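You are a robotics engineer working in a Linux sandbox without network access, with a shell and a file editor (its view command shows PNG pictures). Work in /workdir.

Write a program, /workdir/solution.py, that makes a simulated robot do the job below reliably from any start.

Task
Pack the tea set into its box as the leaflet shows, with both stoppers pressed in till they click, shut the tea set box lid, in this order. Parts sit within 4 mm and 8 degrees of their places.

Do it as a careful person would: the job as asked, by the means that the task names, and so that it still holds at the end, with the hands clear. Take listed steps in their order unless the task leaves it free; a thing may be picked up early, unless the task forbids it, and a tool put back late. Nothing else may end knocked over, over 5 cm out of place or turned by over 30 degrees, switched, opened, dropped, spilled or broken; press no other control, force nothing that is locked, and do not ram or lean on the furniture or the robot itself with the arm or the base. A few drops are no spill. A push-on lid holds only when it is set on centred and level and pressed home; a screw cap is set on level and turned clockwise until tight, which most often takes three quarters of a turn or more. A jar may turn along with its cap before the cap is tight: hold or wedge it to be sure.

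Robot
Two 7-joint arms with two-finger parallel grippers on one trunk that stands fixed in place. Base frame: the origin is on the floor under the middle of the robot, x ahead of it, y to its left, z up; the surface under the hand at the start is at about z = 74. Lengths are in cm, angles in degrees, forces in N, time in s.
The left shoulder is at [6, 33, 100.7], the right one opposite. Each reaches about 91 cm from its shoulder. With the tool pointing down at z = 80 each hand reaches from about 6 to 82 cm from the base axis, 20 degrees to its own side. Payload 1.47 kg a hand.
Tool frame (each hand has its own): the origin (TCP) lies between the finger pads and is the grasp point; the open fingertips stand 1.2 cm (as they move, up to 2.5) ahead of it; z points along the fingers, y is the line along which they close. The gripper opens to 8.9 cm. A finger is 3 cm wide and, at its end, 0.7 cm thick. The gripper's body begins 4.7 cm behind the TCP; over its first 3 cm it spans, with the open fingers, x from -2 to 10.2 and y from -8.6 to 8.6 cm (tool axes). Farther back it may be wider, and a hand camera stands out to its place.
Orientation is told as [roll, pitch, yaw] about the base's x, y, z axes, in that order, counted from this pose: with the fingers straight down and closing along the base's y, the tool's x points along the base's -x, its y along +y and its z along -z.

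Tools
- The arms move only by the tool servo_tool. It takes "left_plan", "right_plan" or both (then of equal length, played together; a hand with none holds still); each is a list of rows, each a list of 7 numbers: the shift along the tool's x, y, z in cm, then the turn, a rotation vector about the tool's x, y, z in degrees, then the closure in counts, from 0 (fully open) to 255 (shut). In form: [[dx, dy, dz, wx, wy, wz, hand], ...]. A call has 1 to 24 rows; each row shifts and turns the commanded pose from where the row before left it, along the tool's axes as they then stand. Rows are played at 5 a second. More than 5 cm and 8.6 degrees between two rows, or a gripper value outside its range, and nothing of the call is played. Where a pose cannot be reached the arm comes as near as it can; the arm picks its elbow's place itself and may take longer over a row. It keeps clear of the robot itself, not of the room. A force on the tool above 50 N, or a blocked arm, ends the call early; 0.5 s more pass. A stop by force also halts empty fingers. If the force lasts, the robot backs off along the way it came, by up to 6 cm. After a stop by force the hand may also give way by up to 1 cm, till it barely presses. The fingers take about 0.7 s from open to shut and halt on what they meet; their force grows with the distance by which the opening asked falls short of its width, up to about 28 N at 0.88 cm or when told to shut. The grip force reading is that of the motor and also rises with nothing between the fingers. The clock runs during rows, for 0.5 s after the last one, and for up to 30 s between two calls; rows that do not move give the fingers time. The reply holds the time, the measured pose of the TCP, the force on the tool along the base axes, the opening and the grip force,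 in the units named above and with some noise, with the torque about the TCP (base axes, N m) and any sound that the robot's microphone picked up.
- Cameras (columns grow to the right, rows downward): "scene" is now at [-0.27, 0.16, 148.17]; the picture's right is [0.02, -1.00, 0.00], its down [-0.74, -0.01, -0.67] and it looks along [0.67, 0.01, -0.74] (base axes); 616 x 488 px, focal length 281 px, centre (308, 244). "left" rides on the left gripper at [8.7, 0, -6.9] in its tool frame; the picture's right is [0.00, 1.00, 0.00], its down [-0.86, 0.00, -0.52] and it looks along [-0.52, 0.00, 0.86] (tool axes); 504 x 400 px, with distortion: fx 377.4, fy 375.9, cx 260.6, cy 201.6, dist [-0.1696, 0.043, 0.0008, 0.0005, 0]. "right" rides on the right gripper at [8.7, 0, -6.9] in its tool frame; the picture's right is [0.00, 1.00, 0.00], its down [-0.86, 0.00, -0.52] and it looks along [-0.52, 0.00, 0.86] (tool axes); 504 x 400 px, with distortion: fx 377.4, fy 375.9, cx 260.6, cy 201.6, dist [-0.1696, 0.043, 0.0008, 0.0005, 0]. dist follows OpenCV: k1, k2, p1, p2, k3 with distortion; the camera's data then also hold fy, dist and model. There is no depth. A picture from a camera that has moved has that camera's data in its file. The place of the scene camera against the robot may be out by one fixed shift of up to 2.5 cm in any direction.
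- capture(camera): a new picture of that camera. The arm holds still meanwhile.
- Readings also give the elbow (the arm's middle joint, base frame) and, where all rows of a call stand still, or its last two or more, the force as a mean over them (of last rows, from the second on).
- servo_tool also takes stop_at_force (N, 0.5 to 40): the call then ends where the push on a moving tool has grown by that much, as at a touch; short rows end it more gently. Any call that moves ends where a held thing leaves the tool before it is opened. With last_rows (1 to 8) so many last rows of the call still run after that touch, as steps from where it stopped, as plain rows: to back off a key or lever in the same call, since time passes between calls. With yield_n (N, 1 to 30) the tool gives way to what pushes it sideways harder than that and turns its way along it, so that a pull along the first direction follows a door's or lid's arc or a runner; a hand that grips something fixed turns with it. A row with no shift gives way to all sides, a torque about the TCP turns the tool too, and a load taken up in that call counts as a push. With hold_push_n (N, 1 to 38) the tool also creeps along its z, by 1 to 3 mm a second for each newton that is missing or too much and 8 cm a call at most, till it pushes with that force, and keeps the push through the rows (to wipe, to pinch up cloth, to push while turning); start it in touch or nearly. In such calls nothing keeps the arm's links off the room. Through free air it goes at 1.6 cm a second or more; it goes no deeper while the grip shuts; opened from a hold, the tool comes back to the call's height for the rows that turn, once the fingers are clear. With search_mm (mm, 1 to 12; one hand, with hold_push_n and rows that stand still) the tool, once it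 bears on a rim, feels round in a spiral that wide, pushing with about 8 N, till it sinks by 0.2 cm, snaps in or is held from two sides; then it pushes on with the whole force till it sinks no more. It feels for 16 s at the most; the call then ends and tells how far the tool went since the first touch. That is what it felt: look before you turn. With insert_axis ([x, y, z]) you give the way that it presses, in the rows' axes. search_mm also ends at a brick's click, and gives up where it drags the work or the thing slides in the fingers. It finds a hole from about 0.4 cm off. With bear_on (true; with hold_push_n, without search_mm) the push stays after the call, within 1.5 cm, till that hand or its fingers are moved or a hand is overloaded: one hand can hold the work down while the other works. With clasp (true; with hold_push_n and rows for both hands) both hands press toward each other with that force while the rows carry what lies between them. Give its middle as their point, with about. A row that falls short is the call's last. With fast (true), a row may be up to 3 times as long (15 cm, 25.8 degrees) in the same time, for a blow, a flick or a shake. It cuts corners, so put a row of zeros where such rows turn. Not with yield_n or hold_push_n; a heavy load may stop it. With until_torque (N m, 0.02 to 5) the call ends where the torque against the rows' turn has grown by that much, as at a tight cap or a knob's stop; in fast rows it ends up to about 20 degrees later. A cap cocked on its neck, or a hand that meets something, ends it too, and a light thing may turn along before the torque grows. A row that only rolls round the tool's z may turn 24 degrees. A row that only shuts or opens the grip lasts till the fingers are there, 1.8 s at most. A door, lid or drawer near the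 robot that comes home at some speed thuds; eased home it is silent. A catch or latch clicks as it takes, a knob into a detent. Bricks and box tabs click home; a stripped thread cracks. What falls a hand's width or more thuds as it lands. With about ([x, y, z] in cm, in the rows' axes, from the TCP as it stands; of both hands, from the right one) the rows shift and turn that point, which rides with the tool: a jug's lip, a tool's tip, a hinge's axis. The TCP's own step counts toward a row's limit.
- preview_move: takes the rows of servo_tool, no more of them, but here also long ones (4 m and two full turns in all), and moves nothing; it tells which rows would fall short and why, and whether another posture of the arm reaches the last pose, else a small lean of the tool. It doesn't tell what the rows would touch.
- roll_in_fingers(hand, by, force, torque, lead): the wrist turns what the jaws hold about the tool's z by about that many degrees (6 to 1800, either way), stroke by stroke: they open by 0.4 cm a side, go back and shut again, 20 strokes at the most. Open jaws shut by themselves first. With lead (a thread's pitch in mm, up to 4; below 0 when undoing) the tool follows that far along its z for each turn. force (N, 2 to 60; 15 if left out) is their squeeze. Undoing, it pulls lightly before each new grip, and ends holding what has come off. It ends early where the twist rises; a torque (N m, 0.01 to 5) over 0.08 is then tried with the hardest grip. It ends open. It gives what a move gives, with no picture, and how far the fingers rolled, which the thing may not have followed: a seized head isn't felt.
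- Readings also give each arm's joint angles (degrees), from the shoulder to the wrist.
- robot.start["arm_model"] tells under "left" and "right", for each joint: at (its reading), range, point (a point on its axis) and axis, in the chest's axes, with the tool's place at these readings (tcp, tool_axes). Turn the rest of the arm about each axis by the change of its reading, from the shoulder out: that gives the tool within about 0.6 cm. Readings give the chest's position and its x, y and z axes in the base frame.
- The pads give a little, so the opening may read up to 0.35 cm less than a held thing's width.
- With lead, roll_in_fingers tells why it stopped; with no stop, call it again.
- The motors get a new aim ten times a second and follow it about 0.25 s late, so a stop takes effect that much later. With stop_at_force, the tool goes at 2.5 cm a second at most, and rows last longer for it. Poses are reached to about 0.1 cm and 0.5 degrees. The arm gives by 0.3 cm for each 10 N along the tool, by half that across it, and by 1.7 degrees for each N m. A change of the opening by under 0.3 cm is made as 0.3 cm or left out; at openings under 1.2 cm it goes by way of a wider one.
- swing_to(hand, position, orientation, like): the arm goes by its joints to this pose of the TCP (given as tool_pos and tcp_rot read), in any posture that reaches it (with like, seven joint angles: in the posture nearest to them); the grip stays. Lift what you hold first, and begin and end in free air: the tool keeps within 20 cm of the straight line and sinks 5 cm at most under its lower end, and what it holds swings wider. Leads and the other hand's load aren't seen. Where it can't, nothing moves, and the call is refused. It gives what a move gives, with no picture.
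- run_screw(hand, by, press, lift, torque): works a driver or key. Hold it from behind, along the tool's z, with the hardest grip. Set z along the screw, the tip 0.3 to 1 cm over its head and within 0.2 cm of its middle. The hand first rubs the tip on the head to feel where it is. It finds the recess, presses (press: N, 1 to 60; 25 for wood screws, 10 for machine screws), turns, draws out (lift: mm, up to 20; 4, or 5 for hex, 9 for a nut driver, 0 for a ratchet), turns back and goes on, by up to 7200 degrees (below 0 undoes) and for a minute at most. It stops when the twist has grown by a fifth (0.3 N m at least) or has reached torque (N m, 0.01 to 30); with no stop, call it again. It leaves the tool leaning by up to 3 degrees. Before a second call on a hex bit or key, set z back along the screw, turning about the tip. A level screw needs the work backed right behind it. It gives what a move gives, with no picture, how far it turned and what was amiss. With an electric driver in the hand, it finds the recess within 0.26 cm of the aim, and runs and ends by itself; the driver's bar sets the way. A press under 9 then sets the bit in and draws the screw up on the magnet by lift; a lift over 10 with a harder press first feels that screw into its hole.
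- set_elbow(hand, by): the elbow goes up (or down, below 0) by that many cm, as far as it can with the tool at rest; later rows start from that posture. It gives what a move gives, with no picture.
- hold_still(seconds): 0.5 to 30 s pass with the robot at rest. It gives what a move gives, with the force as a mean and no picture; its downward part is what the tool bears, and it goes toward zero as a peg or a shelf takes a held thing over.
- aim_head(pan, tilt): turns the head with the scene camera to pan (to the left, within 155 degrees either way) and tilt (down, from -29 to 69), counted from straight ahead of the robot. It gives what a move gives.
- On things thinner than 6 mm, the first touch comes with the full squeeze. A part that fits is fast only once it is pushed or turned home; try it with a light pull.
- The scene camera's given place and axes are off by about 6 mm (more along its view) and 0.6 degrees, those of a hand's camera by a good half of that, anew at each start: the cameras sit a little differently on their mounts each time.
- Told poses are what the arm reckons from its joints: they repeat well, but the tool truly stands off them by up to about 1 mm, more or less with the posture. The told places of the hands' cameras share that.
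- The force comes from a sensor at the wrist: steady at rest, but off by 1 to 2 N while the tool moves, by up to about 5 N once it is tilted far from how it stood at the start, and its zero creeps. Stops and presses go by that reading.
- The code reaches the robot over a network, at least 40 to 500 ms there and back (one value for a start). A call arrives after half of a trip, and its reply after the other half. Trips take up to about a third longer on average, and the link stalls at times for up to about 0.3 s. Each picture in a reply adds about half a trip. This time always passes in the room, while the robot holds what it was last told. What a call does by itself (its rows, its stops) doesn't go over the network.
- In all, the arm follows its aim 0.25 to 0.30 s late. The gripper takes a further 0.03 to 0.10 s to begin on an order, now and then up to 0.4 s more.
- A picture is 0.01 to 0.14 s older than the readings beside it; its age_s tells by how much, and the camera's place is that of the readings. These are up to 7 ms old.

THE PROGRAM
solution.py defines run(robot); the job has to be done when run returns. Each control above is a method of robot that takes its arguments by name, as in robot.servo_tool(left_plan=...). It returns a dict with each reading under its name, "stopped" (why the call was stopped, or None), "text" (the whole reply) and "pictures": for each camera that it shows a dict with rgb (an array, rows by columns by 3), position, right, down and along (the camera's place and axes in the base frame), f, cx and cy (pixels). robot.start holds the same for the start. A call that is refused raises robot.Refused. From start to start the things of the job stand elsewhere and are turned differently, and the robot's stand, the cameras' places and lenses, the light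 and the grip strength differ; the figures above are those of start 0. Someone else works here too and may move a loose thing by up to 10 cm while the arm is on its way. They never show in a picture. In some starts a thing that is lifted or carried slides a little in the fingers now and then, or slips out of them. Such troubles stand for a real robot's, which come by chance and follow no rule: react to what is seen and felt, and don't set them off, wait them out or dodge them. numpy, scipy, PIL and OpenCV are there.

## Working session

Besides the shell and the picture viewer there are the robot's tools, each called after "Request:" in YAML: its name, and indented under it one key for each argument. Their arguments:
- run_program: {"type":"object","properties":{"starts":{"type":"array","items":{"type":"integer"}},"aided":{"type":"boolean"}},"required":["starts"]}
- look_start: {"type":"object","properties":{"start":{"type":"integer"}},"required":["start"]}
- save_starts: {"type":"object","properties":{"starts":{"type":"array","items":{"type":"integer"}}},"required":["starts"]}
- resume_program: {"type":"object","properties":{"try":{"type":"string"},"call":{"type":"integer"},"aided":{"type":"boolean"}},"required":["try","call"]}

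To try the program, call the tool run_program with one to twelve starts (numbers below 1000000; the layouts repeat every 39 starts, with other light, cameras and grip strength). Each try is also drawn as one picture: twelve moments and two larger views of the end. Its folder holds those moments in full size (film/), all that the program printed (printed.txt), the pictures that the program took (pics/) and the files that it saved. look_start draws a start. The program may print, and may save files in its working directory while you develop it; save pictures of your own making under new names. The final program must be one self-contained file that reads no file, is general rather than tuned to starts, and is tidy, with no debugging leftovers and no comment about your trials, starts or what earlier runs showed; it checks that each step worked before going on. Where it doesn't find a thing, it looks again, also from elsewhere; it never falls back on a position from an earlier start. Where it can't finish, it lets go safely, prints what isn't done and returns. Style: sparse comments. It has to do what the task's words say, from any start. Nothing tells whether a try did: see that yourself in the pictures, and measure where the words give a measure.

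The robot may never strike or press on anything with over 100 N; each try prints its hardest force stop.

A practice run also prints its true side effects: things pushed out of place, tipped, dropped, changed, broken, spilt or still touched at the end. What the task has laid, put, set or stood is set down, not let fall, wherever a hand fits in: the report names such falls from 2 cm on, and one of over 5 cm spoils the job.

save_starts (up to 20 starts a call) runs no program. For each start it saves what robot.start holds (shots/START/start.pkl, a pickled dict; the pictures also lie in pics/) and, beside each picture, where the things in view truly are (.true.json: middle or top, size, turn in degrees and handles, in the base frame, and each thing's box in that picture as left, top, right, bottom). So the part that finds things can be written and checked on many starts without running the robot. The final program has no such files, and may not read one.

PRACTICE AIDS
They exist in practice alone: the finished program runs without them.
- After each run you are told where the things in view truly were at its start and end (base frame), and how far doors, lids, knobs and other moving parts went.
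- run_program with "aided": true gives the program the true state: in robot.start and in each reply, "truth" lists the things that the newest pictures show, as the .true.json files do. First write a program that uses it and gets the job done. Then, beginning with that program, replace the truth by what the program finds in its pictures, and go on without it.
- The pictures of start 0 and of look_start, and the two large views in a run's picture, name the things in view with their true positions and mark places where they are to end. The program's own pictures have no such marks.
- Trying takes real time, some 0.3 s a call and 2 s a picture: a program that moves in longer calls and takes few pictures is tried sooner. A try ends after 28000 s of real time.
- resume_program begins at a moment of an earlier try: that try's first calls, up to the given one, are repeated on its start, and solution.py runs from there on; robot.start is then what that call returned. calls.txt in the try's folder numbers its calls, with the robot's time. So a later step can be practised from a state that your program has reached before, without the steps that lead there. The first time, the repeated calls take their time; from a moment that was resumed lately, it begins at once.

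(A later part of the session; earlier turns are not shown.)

```bash
cd /workdir/dev; cat > lv.py <<'EOF'
from pics import *
import sys
ims=[]
for spec in sys.argv[1:]:
    run,i=spec.split(':'); P=pics(run); p=P[int(i)]; v=mkview(p)
    c=Canvas(p,1.3); L=lid_frame(p['box'],p['angle'])
    for e,col in ((outline([(-HALF_X,22.4,4.5),(HALF_X,22.4,4.5)],0.5,False),(0,255,0)),(outline([(-HALF_X,22.4,0),(HALF_X,22.4,0)],0.5,False),(255,255,0)),
                  (outline(rectangle(-1.6,1.6,22.4,24,0.3),0.2),(255,0,0)),(outline([(-HALF_X,0,4.5),(HALF_X,0,4.5)],0.5,False),(255,0,255))):
        c.dots(v.project(apply(L,e[:,0])),col)
    c.dots(v.project(apply(p['box'],BOX_EDGES[::2,0])),(0,0,255),0.8)
    ims.append(c.out(f"{spec} {p['angle']:.0f}"))
sheet(ims,2)
EOF
grep -n "take_lid>look" ../runs/043_start*/trace.txt; ./py lv.py 043_start54:21 043_start54:23 043_start65:18 043_start42:27
```

```text
../runs/043_start42/trace.txt:63:40 PIC 16 right lower_lid>take_lid>look>look
../runs/043_start42/trace.txt:75:51 PIC 17 left lower_lid>take_lid>look>look
../runs/043_start42/trace.txt:104:78 PIC 19 left raise_lid>take_lid>look>look
../runs/043_start42/trace.txt:122:96 PIC 20 right raise_lid>take_lid>look>look
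../runs/043_start42/trace.txt:143:115 PIC 22 right lower_lid>take_lid>look>look
../runs/043_start42/trace.txt:153:124 PIC 23 left lower_lid>take_lid>look>look
../runs/043_start42/trace.txt:185:155 PIC 24 right raise_lid>take_lid>look>look
../runs/043_start42/trace.txt:206:174 PIC 26 left lower_lid>take_lid>look>look
../runs/043_start42/trace.txt:217:184 PIC 27 right lower_lid>take_lid>look>look
../runs/043_start54/trace.txt:78:51 PIC 20 left lower_lid>take_lid>look>look
../runs/043_start54/trace.txt:90:63 PIC 21 right lower_lid>take_lid>look>look
../runs/043_start54/trace.txt:109:80 PIC 22 left lower_lid>take_lid>look>look
../runs/043_start54/trace.txt:121:92 PIC 23 right lower_lid>take_lid>look>look
../runs/043_start65/trace.txt:68:44 PIC 17 left lower_lid>take_lid>look>look
../runs/043_start65/trace.txt:79:54 PIC 18 right lower_lid>take_lid>look>look
../runs/043_start65/trace.txt:101:72 PIC 19 right lower_lid>take_lid>look>look
../runs/043_start65/trace.txt:112:82 PIC 20 left lower_lid>take_lid>look>look
```

View /workdir/dev/v.png

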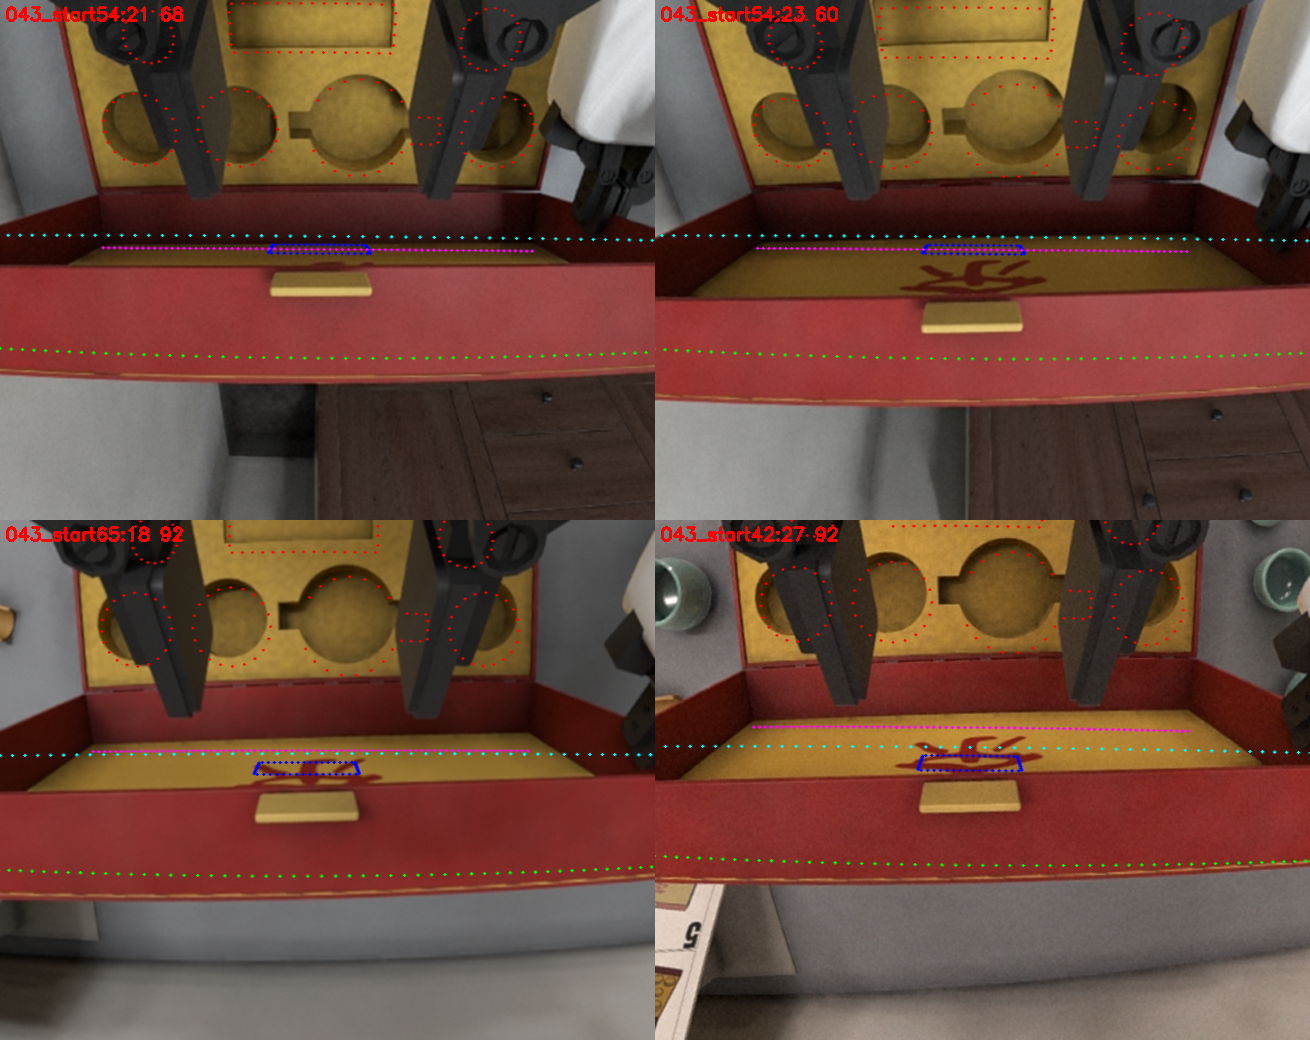

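```bash
cd /workdir/dev; sed -n 215,235p ../src/c_vision.py; grep -n "def follow_box" -A32 ../src/c_vision.py; cat > la.py <<'EOF'
from pics import *
import sys,glob,os
TABO=outline(rectangle(-1.6,1.6,22.4,24,0.45),0.15)
def edges(kind):
    e=[outline([(-HALF_X,22.4,z),(HALF_X,22.4,z)],0.6,False) for z in (0,4.5)]
    tab=outline([(-1.6,22.4,0.45),(-1.6,24,0.45),(1.6,24,0.45),(1.6,22.4,0.45)],0.15,False)
    return np.concatenate(e+[tab]*kind)
ims=[]
for run in sorted(os.listdir('/workdir/runs')):
    if run<'029' or not os.path.exists(f'/workdir/runs/{run}/pics.pkl'): continue
    P=pics(run)
    for i,p in enumerate(P):
        if not any(w in ('take_lid',) for w in p['who']): continue
        v=mkview(p); v.solids=[]
        box,ag=follow_box(v.but(solids=box_solids(p['box'],p['angle'])[1:]),p['box']); box=box if ag>0.5 else p['box']
        out=[]
        for kind in (0,1):
            E=edges(kind); A=p['angle']+np.arange(-8,8.1,0.25)
            poses=np.array([lid_frame(box,a) for a in A]); px,n=on_screen(v,E,poses)
            sc=crispness(v,px,n,1.5,0.25); sh=v.sample(px,v.covered,1)<0.5
            s=(sc*sh).sum(1)/np.maximum(sh.sum(1),20); k=s.argmax(); o=s[np.abs(A-A[k])>0.8].max()
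            out.append('%+.2f %.2f/%.2f'%(A[k]-p['angle'],s[k],o))
        print(run,i,p['angle'],'ag %.2f'%ag,*out,sep='  ')
EOF
./py la.py
```

```text
    turns, reach = np.arange(0, kind.period, 2.0), max(1.2, 0.08 * float(view.scale(pose[:3, 3])))

    def match(turned):
        marks = marks_of(view, kind, turned)
        pixels, normals = on_screen(view, marks, turned)
        shown = view.shows(apply(turned, marks[:, 0]))
        if kind is POT_LID:
            around = np.sort(view.sample(pixels + 1.5 * reach * normals)[:, 2])
            return np.nan_to_num(around[1] - view.sample(pixels.mean(0))[2]) * shown.all()
        return (crispness(view, pixels, normals, reach, 0.2) - 0.15) @ shown / 30

    score = ndimage.gaussian_filter1d([match(pose @ frame(turn=a)) for a in turns], 1, mode='wrap')
    best = score.argmax()
    rival = score[np.abs(wrap(turns - turns[best], kind.period)) > 20].max()
    pose = fit_part(view, kind, pose @ frame(turn=turns[best]), (0.1, 0.1, 0.05, 1, 1, 3), (0.15, 0.1), True)[0]
    return pose, float(score[best] - rival)


def coloured(tone, colour, table):
    """Which samples have this colour, given the brightness of the table around them."""
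    measures = bearing(tone) % 360, norm(tone[..., :2]), tone[..., 2] - table
389:def follow_box(view, box):
390-    """The pose of a box that may have been nudged, and the share of its edges that agree."""
391-    def settle(start):
392-        return fit([view], foam_edges, start, (0.3, 0.3, 0.05, 0, 0, 0.3), (0.5, 0.25, 0.12), True)
393-
394-    here = settle(box)
395-    if here[1] > 0.7:
396-        return here
397-    there = settle(search(view, foam_edges(view, box)[::2], box, 3.2, 0.3, range(-9, 10, 3), True))
398-    there = settle(search(view, foam_edges(view, there[0]), there[0], 0.4, 0.15, range(-2, 3), True))
399-    return there if there[1] > max(here[1] + 0.15, 0.6) else here
400-
401-
402-def fit_mount(views, boxes):
403-    """How the camera sits on its hand, and the box's pose, from where several views have the box."""
404-    found = [find_edges(view, BOX_EDGES, box, 0.15, True) for view, box in zip(views, boxes)]
405-    start = frame([*boxes[-1][:2, 3], TABLE], yaw_of(boxes[-1]))
406-
407-    def placed(x):
408-        for view in views:
409-            view.mount(x)
410-        return start @ frame((x[6], x[7], 0), x[8])
411-
412-    def residuals(x):
413-        box = placed(x)
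414-        return np.concatenate([misfit(view, box, edges) for view, edges in zip(views, found)])
415-
416-    x = np.zeros(9)
417-    for softness in (30, 5, 1, 0.6):
418-        x = adjust(residuals, x, np.array([0.3, 0.3, 0.6, 0.3, 0.3, 0.3, 2, 2, 2]) * max(1, softness / 2), softness)
419-    return x[:6], placed(x)
029_start44  82  108  ag 0.77  +0.25 0.99/0.76  +0.50 0.84/0.52
029_start48  68  108  ag 0.00  -1.00 0.99/0.84  -0.50 0.88/0.73
029_start48  74  108.0  ag 0.60  +0.50 0.99/0.58  +0.50 0.97/0.71
029_start49  78  108  ag 0.71  -0.25 1.00/0.53  +0.00 0.90/0.48
029_start50  32  108  ag 1.00  -0.25 1.00/0.65  +0.00 0.98/0.58
029_start50  42  108.0  ag 0.00  -0.25 1.00/0.69  -0.25 0.98/0.73
029_start50  43  68.0  ag 0.05  +2.00 0.42/0.37  +1.25 0.59/0.40
029_start50  45  0  ag 0.00  +0.25 0.73/0.57  +0.00 0.63/0.51
029_start50  46  68.0  ag 0.07  -8.00 0.57/0.40  +2.00 0.58/0.46
029_start50  48  0  ag 0.00  +0.00 0.77/0.49  -0.25 0.66/0.41
029_start50  49  68.0  ag 0.05  -1.50 0.34/0.31  -1.75 0.57/0.43
029_start50  51  0  ag 0.00  -2.50 1.00/1.00  -2.25 0.70/0.70
029_start50  52  68.0  ag 0.07  +0.25 0.49/0.45  +0.75 0.44/0.37
029_start50  54  0  ag 0.00  -2.50 0.71/0.61  -2.50 0.54/0.47
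029_start50  55  68.0  ag 0.06  -3.00 0.51/0.49  +7.50 0.60/0.47
029_start50  57  0  ag 0.00  -0.75 0.79/0.47  -0.50 0.70/0.36
029_start50  59  0  ag 0.00  -6.25 0.49/0.46  +0.75 0.62/0.49
029_start50  62  108  ag 0.90  +0.00 0.93/0.56  +0.25 0.78/0.48
029_start50  64  108.0  ag 1.00  -0.25 1.00/0.53  +0.00 0.98/0.55
029_start50  96  108.0  ag 1.00  +0.25 0.99/0.67  +0.25 0.92/0.58
029_start50  102  108.0  ag 1.00  -0.25 0.99/0.69  +0.00 0.98/0.61
029_start53  28  108  ag 0.00  -0.50 1.00/0.69  -0.25 0.95/0.75
029_start64  48  108  ag 0.67  -0.25 1.00/0.65  +0.00 0.95/0.60
029_start64  51  108.0  ag 0.57  +0.00 0.98/0.64  +0.00 0.97/0.58
029_start69  38  108  ag 0.93  -0.25 1.00/0.63  -0.25 0.97/0.57
029_start69  43  108.0  ag 1.00  -0.25 0.99/0.65  +0.00 0.90/0.59
029_start69  68  108.0  ag 0.88  -0.25 0.99/0.61  -0.25 0.98/0.54
029_start69  89  108.0  ag 0.99  -0.25 0.98/0.66  +0.00 0.88/0.58
029_start69  125  108.0  ag 0.90  -0.25 1.00/0.66  -0.25 0.99/0.59
029_start69  134  108.0  ag 1.00  -0.25 0.98/0.65  +0.00 0.87/0.61
033_start50  2  108  ag 0.00  +0.00 1.00/0.81  -0.25 0.96/0.76
034_start50  3  108  ag 0.00  -0.75 1.00/0.87  -0.25 0.97/0.74
034_start50  5  108  ag 0.00  -0.75 1.00/0.89  -0.25 0.98/0.78
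034_start50  7  108  ag 0.00  +0.00 0.99/0.75  -0.25 0.95/0.75
034_start50  9  108  ag 0.00  -0.50 1.00/0.84  +0.00 0.96/0.75
034_start50  11  77  ag 0.95  -1.00 0.97/0.56  -1.00 0.98/0.45
035_start50  2  108  ag 0.00  -0.75 0.99/0.89  -0.25 0.97/0.74
035_start50  7  79  ag 0.99  -1.50 0.93/0.91  -1.50 0.95/0.80
035_start50  12  78  ag 1.00  -1.25 0.97/0.13  -1.75 0.89/0.89
040_start48  20  108  ag 0.96  +0.00 0.99/0.65  +0.00 0.90/0.56
040_start48  23  108.0  ag 0.96  +0.00 1.00/0.57  +0.00 0.91/0.50
040_start48  24  78.3  ag 0.96  -0.25 0.93/0.77  -1.25 0.85/0.78
040_start48  27  78.3  ag 0.04  -4.50 0.52/0.44  +6.00 0.61/0.50
040_start48  29  0  ag 0.00  +7.50 0.68/0.46  +7.00 0.36/0.31
040_start48  31  0  ag 0.00  +8.00 0.69/0.45  +8.00 0.34/0.31
040_start48  33  0  ag 0.00  -4.00 0.46/0.45  -4.00 0.32/0.32
040_start48  35  0  ag 0.00  -3.50 0.45/0.45  -1.75 0.30/0.30
040_start48  37  0  ag 0.00  +6.25 0.69/0.57  +6.25 0.37/0.34
040_start48  39  108  ag 0.93  +0.00 0.99/0.66  +0.00 0.93/0.58
040_start48  44  108.0  ag 0.93  +0.00 1.00/0.65  +0.00 0.90/0.54
040_start48  57  108.0  ag 1.00  +0.00 0.99/0.64  +0.25 0.92/0.70
040_start48  59  108.0  ag 0.98  +0.00 1.00/0.63  +0.00 0.90/0.54
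040_start48  67  108.0  ag 1.00  +0.00 0.99/0.62  +0.25 0.96/0.67
040_start48  68  108.0  ag 0.97  +0.00 1.00/0.63  +0.00 0.90/0.60
040_start48  102  108.0  ag 1.00  +0.00 0.99/0.65  +0.25 0.95/0.68
040_start48  105  108.0  ag 0.92  +0.00 1.00/0.62  +0.00 0.90/0.57
040_start48  120  108.0  ag 1.00  +0.00 0.99/0.63  +0.25 0.96/0.66
040_start48  121  108.0  ag 0.96  -0.25 0.99/0.53  +0.25 0.88/0.61
040_start48  130  108.0  ag 1.00  +0.00 0.99/0.64  -0.25 0.94/0.67
040_start48  131  108.0  ag 0.96  +0.00 1.00/0.61  +0.00 0.90/0.57
040_start48  142  108.0  ag 0.99  -0.25 1.00/0.53  +0.00 0.89/0.56
040_start48  143  108.0  ag 0.94  +0.00 0.99/0.54  +0.00 0.88/0.51
040_start48  144  78.3  ag 0.96  -0.25 0.95/0.77  -1.25 0.85/0.80
040_start48  147  78.3  ag 0.06  -4.50 0.52/0.46  +5.75 0.60/0.58
040_start48  149  0  ag 0.00  +8.00 0.71/0.46  +8.00 0.37/0.31
040_start48  151  0  ag 0.00  -4.25 0.44/0.44  -4.25 0.31/0.29
041_start48  2  108  ag 0.97  +0.00 0.95/0.55  +0.00 0.87/0.49
041_start48  5  78.3  ag 0.97  +2.50 0.39/0.35  -2.25 0.54/0.40
041_start48  7  108  ag 0.95  -0.25 1.00/0.49  +0.00 0.89/0.49
041_start48  9  78.3  ag 0.99  +7.25 0.42/0.39  +6.75 0.54/0.42
041_start48  11  108  ag 0.97  +0.00 0.95/0.55  +0.00 0.87/0.50
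041_start48  13  78.3  ag 0.99  +8.00 0.45/0.44  +8.00 0.30/0.29
041_start48  15  108  ag 0.98  +0.00 1.00/0.55  +0.00 0.90/0.50
041_start48  17  78.3  ag 0.98  -1.75 0.38/0.38  -2.25 0.48/0.40
041_start48  19  108  ag 0.00  -0.50 0.93/0.91  -0.50 0.81/0.75
042_start48  2  108  ag 0.95  +0.25 0.95/0.56  +0.00 0.87/0.50
042_start48  11  108  ag 0.97  +0.00 1.00/0.58  +0.00 0.92/0.53
042_start48  20  108  ag 0.93  +0.00 1.00/0.55  +0.00 0.89/0.51
042_start48  29  108  ag 0.96  +0.00 1.00/0.56  +0.00 0.89/0.51
042_start48  38  108  ag 0.97  +0.00 1.00/0.56  +0.00 0.90/0.51
042_start48  47  108  ag 0.96  -0.25 1.00/0.58  +0.25 0.88/0.60
042_start48  56  108  ag 0.95  +0.00 0.99/0.56  +0.00 0.87/0.51
043_start42  16  108  ag 0.92  +0.50 1.00/0.50  +0.50 1.00/0.50
043_start42  17  84.0  ag 0.98  +0.50 0.93/0.75  +0.50 0.95/0.69
043_start42  19  0  ag 0.00  -5.00 0.83/0.80  -5.00 0.67/0.64
043_start42  20  84.0  ag 0.85  +1.75 0.99/0.59  +1.75 0.99/0.59
043_start42  22  108  ag 1.00  +0.00 0.96/0.62  +0.00 0.96/0.62
043_start42  23  92.0  ag 1.00  +0.75 0.96/0.53  +0.75 0.89/0.47
043_start42  24  92.0  ag 0.93  +1.50 0.98/0.61  +1.50 0.98/0.61
043_start42  26  108  ag 0.90  +0.75 0.99/0.59  +0.75 0.99/0.59
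043_start42  27  92.0  ag 0.96  +5.25 0.98/0.66  +5.25 0.91/0.74
043_start54  20  108  ag 1.00  -8.00 0.00/0.00  -8.00 0.00/0.00
043_start54  21  68.0  ag 0.97  +3.50 0.99/0.67  +3.50 0.89/0.49
043_start54  22  108.0  ag 1.00  -8.00 0.00/0.00  -8.00 0.00/0.00
043_start54  23  60.0  ag 0.99  +7.75 1.00/0.73  +7.75 0.90/0.73
043_start65  17  108  ag 1.00  +0.25 1.00/0.59  +0.25 1.00/0.59
043_start65  18  92.0  ag 0.99  +5.25 0.99/0.63  +5.25 0.98/0.56
043_start65  19  108.0  ag 0.97  +0.50 0.97/0.62  +0.50 0.97/0.62
043_start65  20  92.0  ag 1.00  +4.75 0.98/0.59  +5.00 0.95/0.57
```

```bash
cd /workdir/dev; cat > c16.py <<'EOF'
from ed import *
sub(A,'''def lid_frame(box, angle):''','''LID_EDGES = np.concatenate([outline([(-HALF_X, 2 * HALF_Y, z), (HALF_X, 2 * HALF_Y, z)], 0.6, False) for z in (0, LID_DEPTH)])


def lid_frame(box, angle):''')
sub(A,'''1.0)


LID_EDGES''','''1.0)
LID_EDGES''')
sub(C,'''def fit_mount(views, boxes):''','''def follow_lid(view, box, angle):
    """The angle near this one at which the picture has the edges of the lid's front wall."""
    angles = angle + np.arange(-10, 10.1, 0.25)
    pixels, normals = on_screen(view, LID_EDGES, np.array([lid_frame(box, a) for a in angles]))
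    shown = view.sample(pixels, view.covered, 1) < 0.5
    score = (crispness(view, pixels, normals, 1.5, 0.25) * shown).sum(1) / np.maximum(shown.sum(1), 20)
    return angles[score.argmax()] if score.max() > 0.85 else angle


def fit_mount(views, boxes):''')
sub(F,'''    give: np.ndarray = field(default_factory=lambda: np.zeros(2))       # how far they yield in the lid's plane
''','')
sub(F,'''        state = backed_off(lid_pinch(box, angle, self.handle, options)[0], self.shy)
        return self.arm.chain.unwound(shifted(state, lid_frame(box, angle)[:3, :2] @ self.give))
''','''        return self.arm.chain.unwound(backed_off(lid_pinch(box, angle, self.handle, options)[0], self.shy))
''')
sub(F,'''        history, costs = [], options[:, 1].reshape(-1, len(tilts))**4
''','''        history, costs = [], options[:, 1].reshape(-1, len(tilts))**4 + 15 / handle.point[1]
''')
sub(G,'''        if norm(arm.state[:3] - arm.home[:3]) > 3:
''','''        if arm not in self.planner.holds and norm(arm.state[:3] - arm.home[:3]) > 3:
''')
sub(G,'''        for other in self.free_arms():
            if other is not arm:
                self.park(other)
        self.go(arm, goal, opening)''','''        for other in set(self.arms) - {arm}:
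            self.park(other)
        self.go(arm, goal, opening)''')
cut(G,'''    def take_lid(self, move):''','''        state = move.state(world.box, world.angle)''','''    def sight_lid(self, arm):
        view = self.look(arm)
        self.refit_box(view)
        if self.planner.holds:
            self.world.angle = follow_lid(view, self.world.box, self.world.angle)

    def take_lid(self, move):
        arm, world, handle, move.shy = move.arm, self.world, move.handle, 0
        self.travel(arm, backed_off(move.state(world.box, world.angle), HOVER), handle.gape)
        self.sight_lid(arm)
        if self.planner.holds and abs(world.angle - move.angles[0]) > 2:
            self.lead_lid(self.leading, move.angles[0])
            self.sight_lid(arm)
''')
sub(G,'''        self.planner.holds[arm] = arm.balls(arm.posture)

    def check_lid''','''        self.planner.holds[arm], self.leading = arm.balls(arm.posture), move

    def check_lid''')
cut(G,'''    def swing_lid(self, move):''','''    def lower_lid''','''    def lead_lid(self, move, end):
        """Turn the held lid to this angle. The box is light, so the hand yields to any pull in the lid's plane."""
        world, arm = self.world, move.arm

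        def axes(angle):
            return lid_frame(world.box, angle)[:3, :3]

        give = (arm.state - move.state(world.box, world.angle))[:3] @ axes(world.angle)
        angles = np.linspace(world.angle, end, 2 + int(abs(end - world.angle) / 4))[1:]
        for stretch in np.array_split(angles, (len(angles) + 1) // 2):
            stopped = arm.follow(tool_frame([shifted(move.state(world.box, a), axes(a) @ give) for a in stretch]))
            world.angle = stretch[-1]
            self.check_lid(move, 'the lid got away from the hand', stopped)
            pull = (arm.read('wrist_force') - move.idle) @ axes(world.angle)
            give += np.clip(YIELDING * pull, -0.3, 0.3) * [1, 1, 0]
        self.planner.holds[arm] = arm.balls(arm.posture)

    def swing_lid(self, move):
        """Take the lid through the move; the hand keeps hold of it unless it ends open or shut."""
        world, arm, end = self.world, move.arm, move.angles[-1]
        for other in set(self.arms) - {arm}:
            if other in self.planner.holds:
                self.let_lid_go(other)
            self.park(other)
        self.lead_lid(move, np.clip(end, 4, LID_OPEN - 2))
        if end == 0:
            aside = (arm.state - move.state(world.box, world.angle))[:3] * [1, 1, 0]
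            arm.follow(tool_frame([shifted(move.state(world.box, a), aside) for a in np.linspace(3.6, -0.8, 16)]), stop_at_force=7)
            self.check_lid(move, 'something keeps the lid from shutting', arm.state[2] > move.state(world.box, 2.8)[2])
        world.angle = end
        if end in (0, LID_OPEN):
            self.let_lid_go(arm)

''')
sub(G,'''        self.head_error, self.origins, self.resettings, self.lowering = np.zeros(3), {}, Counter(), []
''','''        self.head_error, self.origins, self.resettings = np.zeros(3), {}, Counter()
        self.lowering = []      # the moves that have lowered the lid
        self.leading = None     # the move of the hand that took the lid last
''')
EOF
python3 c16.py; grep -n "give\b" ../src/*.py; sed -n 312,348p ../src/g_job.py; sed -n 95,228p ../src/b_arm.py
```

```text
../src/g_job.py:460:        give = (arm.state - move.state(world.box, world.angle))[:3] @ axes(world.angle)
../src/g_job.py:463:            stopped = arm.follow(tool_frame([shifted(move.state(world.box, a), axes(a) @ give) for a in stretch]))
../src/g_job.py:467:            give += np.clip(YIELDING * pull, -0.3, 0.3) * [1, 1, 0]
            arm.line(shifted(arm.state, -0.25 * UP))
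        force, torque = arm.wrench(mouth) - free
        if arm.state[2] < goal[2] + 0.2 and force[2] < 1 + 0.7 * norm(force[:2]):
            return None
        away = force * [1, 1, 0] + np.cross(torque, UP) / arm.load.kind.extent
        return away / max(norm(away), 0.3)

    def press_home(self, arm, goal):
        if arm.load.kind not in STOPPERS:
            arm.line(goal, 0.25, stop_at_force=2)
            return True
        for force in (13, 19, 25):
            if 'snap' not in arm.sounds:
                arm.line(shifted(goal, -UP * force / 8), 0.15, stop_at_force=force)
        return 'snap' in arm.sounds

    def release(self, arm, part):
        self.world.parts.append(part)
        arm.let_go()

    def measure(self, view, part, rise):
        """Fit a part that is in the box. Gives the share of its edges that agree."""
        kind = part.kind
        self.refit_box(view)
        view = view.but(solids=view.solids + [cuboid(self.world.box, (-HALF_X, HALF_X), (-HALF_Y, HALF_Y), (0, FOAM))])
        part.pose, agree = fit_part(view, kind, part.pose, (0.3, 0.3, rise, 2, 2, 4 * (kind is SCOOP)), (0.5, 0.25, 0.12))
        if len(kind.marks) and kind is not POT_LID:
            turned, clarity = turn_of(view, kind, part.pose)
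            part.pose = turned if clarity > 0.15 else part.pose
        return agree

    def sits_well(self, view, part):
        """Whether a packed part is as the leaflet shows."""
        agree = self.measure(view, part, 0.12)
        off = inverse(self.world.seat_pose(part.seat)) @ part.pose
        return (agree > 0.4 and norm(off[:3, 3]) < 0.4 and lean_of(off) < (1.5 if part.kind is SCOOP else 5)
                and abs(wrap(yaw_of(off), part.kind.period or 1)) < 6)
            q += step * np.minimum(1, 0.5 / (np.abs(step).max(1, keepdims=True) + 1e-9))
        inside = (q > self.range[:, 0] + 0.12) & (q < self.range[:, 1] - 0.12)
        return q, (norm(error) < 0.005) & inside.all(1) & (q[:, 3] > 0.62) & (q[:, 5] > 0.2)

    def balls(self, q):
        """Balls along the upper arm, forearm and wrist."""
        points = self.forward(q)[2]
        share = np.linspace(0, 1, 8)[:, None]
        centres = np.concatenate([points[:, None, 1] + share[3:] * (points[:, None, 3] - points[:, None, 1]),
                                  points[:, None, 3] + share[1:] * (points[:, None, 5] - points[:, None, 3])], 1)
        return centres, np.full(centres.shape[1], 6.5)

    def sweep(self, a, b):
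        """Joint angles and tool poses on a swing from one (joints, pose) to another."""
        count = 2 + int(norm((b[0] - a[0]) * [70, 70, 50, 55, 30, 30, 14]) / 1.5)
        share = np.linspace(0, 1, count)[:, None]
        q = a[0] + share * (b[0] - a[0])
        tcp, R = self.forward(q)[:2]
        poses = np.tile(np.eye(4), (count, 1, 1))
        poses[:, :3, :3] = R
        poses[:, :3, 3] = tcp + (1 - share) * (a[1][:3, 3] - tcp[0]) + share * (b[1][:3, 3] - tcp[-1])
        return q, poses


class Arm:
    def __init__(self, robot, side):
        self.robot, self.side, self.reading = robot, side, robot.start
        self.chain = Chain(robot.start, side)
        self.home = np.array([28, 48 * SIDES[side], 112, 10 * SIDES[side], 10.0])
        self.aimed, self.opening, self.load, self.trail = self.pose, OPEN, None, []
        self.sounds = ''
        self.eye, self.balance, self.wide_view = np.zeros(6), np.zeros(2), None

    def read(self, name):
        return np.array(self.reading[f'{self.side}_{name}'], float)

    @property
    def pose(self):
        T = frame(self.read('tool_pos'))
        T[:3, :3] = Rotation.from_euler('xyz', self.read('tcp_rot'), degrees=True).as_matrix() @ DOWN
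        return T

    @property
    def state(self):
        T = self.pose
        return self.chain.unwound([*T[:3, 3], bearing(T[:2, 1]) + 90, np.degrees(np.arctan2(T[2, 0], -T[2, 2]))])

    @property
    def posture(self):
        return np.radians(self.read('joint angles')), self.pose

    def wrench(self, about):
        """The force on the tool, and its torque about a point in N cm."""
        force = self.read('wrist_force')
        return np.array([force, 100 * self.read('moment') + np.cross(self.pose[:3, 3] - about, force)])

    def posture_at(self, state):
        return self.chain.solve(state[None])[0][0], tool_frame(state)

    def balls(self, posture):
        """The room that the arm takes up."""
        links, radii = self.chain.balls(posture[0][None])
        hand = np.r_[BODY_BALLS, [(0, y, -2, 4) for y in (-2.5, 2.5)]]
        return np.r_[np.c_[links[0], radii + 1.5], np.c_[apply(posture[1], hand[:, :3]), hand[:, 3] + 1.5]]

    def swing(self, posture):
        """Move by the joints, or in rows along the same path. Gives the reason if the move was stopped."""
        joints, T = posture
        self.trail.append(self.state)
        try:
            self.reading = self.robot.swing_to(
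                hand=self.side, position=T[:3, 3].tolist(), like=np.degrees(joints).tolist(),
                orientation=Rotation.from_matrix(T[:3, :3] @ DOWN).as_euler('xyz', degrees=True).tolist())
        except self.robot.Refused:
            return self.follow(np.r_[self.chain.sweep(self.posture, posture)[1][1:], [T]])
        self.aimed = self.pose if self.reading['stopped'] else T
        return self.reading['stopped']

    def play(self, rows, **options):
        closure = float(np.clip(255 * (1 - self.opening / OPEN), 0, 255))
        plan = [[*map(float, row), closure] for row in rows]
        self.reading = self.robot.servo_tool(**{f'{self.side}_plan': plan}, **options)
        self.sounds += ''.join(line for line in self.reading['text'].splitlines() if line.startswith('heard'))
        if self.reading['stopped']:
            self.aimed = self.pose
        return self.reading['stopped']

    def follow(self, poses, **options):
        """Move through the poses. Gives the reason if the move was stopped."""
        for first in range(0, len(poses), 23):
            rows = []
            for goal in poses[first:first + 23]:
                row = twist(inverse(self.aimed) @ goal)
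                rows.append(row / max(1, norm(row[:3]) / 4.9, norm(row[3:]) / 8.5))
                self.aimed = self.aimed @ frame(rows[-1][:3], rows[-1][3:])
            if stopped := self.play(rows + [np.zeros(6)], **options):
                return stopped
            if norm(twist(inverse(self.aimed) @ self.pose) * [1, 1, 1, 0.2, 0.2, 0.2]) > 0.6:
                self.aimed = self.pose
        return None

    def line(self, goal, step=1.0, **options):
        return self.follow(tool_frame(between(self.state, self.chain.unwound(goal), step, 4)), **options)

    def align(self, goal):
        """Come to rest exactly at the goal."""
        for _ in range(2):
            if stopped := self.line(goal):
                return stopped
            if norm(twist(inverse(self.aimed) @ self.pose) * [1, 1, 1, 0.1, 0.1, 0.1]) < 0.13:
                break
            self.play(np.zeros((1, 6)))
            self.aimed = self.pose
        return None

    def grip(self, opening):
        if abs(opening - self.opening) > 0.01:
            self.opening = opening
            self.play(np.zeros((1, 6)))

    def let_go(self):
        self.grip(min(self.opening + SQUEEZE + LEEWAY, OPEN))
        self.load = None
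        self.line(shifted(self.state, UP * HOVER))

    def holds_load(self):
        return self.load is not None and self.read('opening') > self.opening + 0.3

    def look(self):
        view = View(self.robot.capture(camera=self.side)['pictures'][self.side], self.balance)
        view.mount(self.eye)
        balls = finger_balls(float(self.read('opening')))
        view.cover_balls(apply(self.pose, balls[:, :3]), balls[:, 3] + 0.15)
        return view
```

```bash
cd /workdir/dev; sed -i 's/pk.attempt(f); pk.check_box();/pk.attempt(f); pk.attempt(pk.raise_lid); pk.check_box();/' b8.py; cat >> trace.py <<'EOF'
_fl = follow_lid
def follow_lid(view, box, angle):
    r = _fl(view, box, angle); _say('  ## follow_lid', angle, r, box[:2, 3], round(yaw_of(box), 1)); return r
EOF
./build.sh; cat b8.py >> ../solution.py
```

```text
(no output)
```

Request:
run_program:
  starts: [54,65,42]
  aided: true

```text
start 54: the program ran to its end; ended at 227 s after 123 calls; force stops 0; side effects: none; picture: runs/044_start54/film.png
truly, at the start (base frame, cm): tea set box middle [71.9, 11.3, 75.8], turned 1.0 degrees; celadon pot middle [60.8, 35.7, 76.4], turned 95.0 degrees; celadon pot lid middle [46.4, 14.6, 75.4], turned -75.0 degrees; celadon pitcher middle [41.0, -35.6, 76.6], turned -74.0 degrees; celadon strainer middle [62.1, -34.7, 75.2], turned 93.0 degrees; small caddy middle [44.4, 37.3, 76.5], turned 51.0 degrees; small caddy middle [59.8, -45.4, 76.5], turned -51.0 degrees; celadon cup middle [36.7, 8.9, 75.5], turned 135.0 degrees; celadon cup middle [35.7, 40.6, 75.5], turned -112.0 degrees; celadon cup middle [34.6, 32.7, 75.5], turned -9.0 degrees; celadon cup middle [49.6, -6.3, 75.5], turned -54.0 degrees; celadon cup middle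 [45.4, -24.7, 75.5], turned 138.0 degrees; celadon cup middle [36.9, -25.1, 75.5], turned 81.0 degrees; clay lid rest middle [34.3, -17.2, 75.3], turned -112.0 degrees; bamboo scoop middle [68.7, -11.2, 74.7], turned 43.0 degrees; caddy stopper middle [42.9, 21.4, 75.1], turned -24.0 degrees
truly, at the end (base frame, cm): tea set box middle [77.5, 9.7, 75.8], turned -31.0 degrees; celadon pot middle [60.8, 35.7, 76.4], turned 95.0 degrees; celadon pot lid middle [46.4, 14.6, 75.4], turned -75.0 degrees; celadon pitcher middle [41.0, -35.6, 76.6], turned -74.0 degrees; celadon strainer middle [62.1, -34.7, 75.2], turned 93.0 degrees; small caddy middle [44.4, 37.3, 76.5], turned 51.0 degrees; small caddy middle [59.8, -45.4, 76.5], turned -51.0 degrees; celadon cup middle [36.7, 8.9, 75.5], turned 135.0 degrees; celadon cup middle [35.7, 40.6, 75.5], turned -112.0 degrees; celadon cup middle [34.6, 32.7, 75.5], turned -9.0 degrees; celadon cup middle [49.6, -6.3, 75.5], turned -54.0 degrees; celadon cup middle [45.4, -24.7, 75.5], turned 138.0 degrees; celadon cup middle [36.9, -25.1, 75.5], turned 81.0 degrees; clay tea pet middle [72.3, 30.3, 75.4], turned 22.0 degrees; clay lid rest middle [34.3, -17.2, 75.3], turned -112.0 degrees; bamboo scoop middle [68.7, -11.2, 74.7], turned 43.0 degrees
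[87] Setback: no free way for the hand
shut 62.5
[87] Setback: no free way for the hand
open 62.5
[106] Setback: the fingers missed the lid
[119] Setback: the left hand did not arrive: stopped (right hand): the held thing left the tool; the commanded pose is now the measured one
lowered and raised 0
calls 123 pics 31 cpu 27

start 65: the program ran to its end; ended at 456 s after 235 calls; force stops 0; side effects: none; picture: runs/044_start65/film.png
truly, at the start (base frame, cm): tea set box middle [72.0, -0.9, 75.8], turned -91.0 degrees; celadon pot middle [72.7, 32.5, 76.4], turned 60.0 degrees; celadon pot lid middle [51.9, 8.4, 75.4], turned 6.0 degrees; celadon pitcher middle [60.0, -42.7, 76.6], turned 7.0 degrees; celadon strainer middle [41.3, -28.8, 75.2], turned 16.0 degrees; small caddy middle [61.5, 31.2, 76.5], turned 119.0 degrees; small caddy middle [61.2, -33.9, 76.5], turned -179.0 degrees; celadon cup middle [55.7, 22.3, 75.5], turned 107.0 degrees; celadon cup middle [47.4, 29.3, 75.5], turned 150.0 degrees; celadon cup middle [46.0, 20.5, 75.5], turned 134.0 degrees; celadon cup middle [46.3, -37.9, 75.5], turned -33.0 degrees; celadon cup middle [44.8, 4.0, 75.5], turned -101.0 degrees; celadon cup middle [55.6, -23.3, 75.5], turned 76.0 degrees; clay tea pet middle [52.1, 39.6, 75.4], turned 109.0 degrees; clay lid rest middle [73.3, -44.8, 75.3], turned 102.0 degrees; bamboo scoop middle [74.7, -32.2, 74.7], turned -110.0 degrees
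truly, at the end (base frame, cm): tea set box middle [68.8, -1.6, 75.8], turned -90.0 degrees; celadon pot middle [72.7, 32.5, 76.4], turned 60.0 degrees; celadon pot lid middle [51.9, 8.4, 75.4], turned 6.0 degrees; celadon pitcher middle [60.0, -42.7, 76.6], turned 7.0 degrees; celadon strainer middle [41.3, -28.8, 75.2], turned 16.0 degrees; small caddy middle [61.5, 31.2, 76.5], turned 119.0 degrees; small caddy middle [61.2, -33.9, 76.5], turned -179.0 degrees; celadon cup middle [55.7, 22.3, 75.5], turned 107.0 degrees; celadon cup middle [47.4, 29.3, 75.5], turned 150.0 degrees; celadon cup middle [46.0, 20.5, 75.5], turned 134.0 degrees; celadon cup middle [46.3, -37.9, 75.5], turned -33.0 degrees; celadon cup middle [44.8, 4.0, 75.5], turned -101.0 degrees; celadon cup middle [55.6, -23.3, 75.5], turned 76.0 degrees; clay tea pet middle [52.1, 39.6, 75.4], turned 109.0 degrees; clay lid rest middle [73.3, -44.8, 75.3], turned 102.0 degrees; bamboo scoop middle [74.7, -32.2, 74.7], turned -110.0 degrees
shut 0
open 108
lowered and raised 108
lowered and raised 108
calls 235 pics 33 cpu 20

start 42: the program ran to its end; ended at 432 s after 261 calls; force stops 0; side effects: none; picture: runs/044_start42/film.png
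truly, at the start (base frame, cm): tea set box middle [70.0, 4.5, 75.8], turned -94.0 degrees; celadon pot middle [86.0, 35.2, 76.4], turned -88.0 degrees; celadon pot lid middle [68.9, 29.1, 75.4], turned -174.0 degrees; celadon pitcher middle [72.2, -20.6, 76.6], turned 83.0 degrees; celadon strainer middle [78.0, -40.3, 75.2], turned -128.0 degrees; small caddy middle [74.1, 38.5, 76.5], turned -108.0 degrees; small caddy middle [51.4, -30.0, 76.5], turned -132.0 degrees; celadon cup middle [51.5, 43.2, 75.5], turned 24.0 degrees; celadon cup middle [75.5, 30.0, 75.5], turned 177.0 degrees; celadon cup middle [48.0, 27.4, 75.5], turned 100.0 degrees; celadon cup middle [55.6, -20.2, 75.5], turned 75.0 degrees; celadon cup middle [73.2, -29.4, 75.5], turned -53.0 degrees; celadon cup middle [61.8, -34.0, 75.5], turned 179.0 degrees; clay tea pet middle [64.6, 42.2, 75.4], turned 24.0 degrees; clay lid rest middle [52.8, -40.8, 75.3], turned 54.0 degrees; bamboo scoop middle [81.9, -28.5, 74.7], turned -92.0 degrees
truly, at the end (base frame, cm): tea set box middle [68.3, 4.2, 75.8], turned -93.0 degrees; celadon pot middle [86.0, 35.2, 76.4], turned -88.0 degrees; celadon pot lid middle [68.9, 29.1, 75.4], turned -174.0 degrees; celadon pitcher middle [72.2, -20.6, 76.6], turned 83.0 degrees; celadon strainer middle [78.0, -40.3, 75.2], turned -128.0 degrees; small caddy middle [74.1, 38.5, 76.5], turned -108.0 degrees; small caddy middle [51.4, -30.0, 76.5], turned -132.0 degrees; celadon cup middle [51.5, 43.2, 75.5], turned 24.0 degrees; celadon cup middle [75.5, 30.0, 75.5], turned 177.0 degrees; celadon cup middle [48.0, 27.4, 75.5], turned 100.0 degrees; celadon cup middle [55.6, -20.2, 75.5], turned 75.0 degrees; celadon cup middle [73.2, -29.4, 75.5], turned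 -53.0 degrees; celadon cup middle [61.8, -34.0, 75.5], turned 179.0 degrees; clay tea pet middle [64.6, 42.2, 75.4], turned 24.0 degrees; clay lid rest middle [52.8, -40.8, 75.3], turned 54.0 degrees; bamboo scoop middle [81.9, -28.5, 74.7], turned -92.0 degrees
shut 0
open 108
lowered and raised 108
lowered and raised 108
calls 261 pics 45 cpu 25
```

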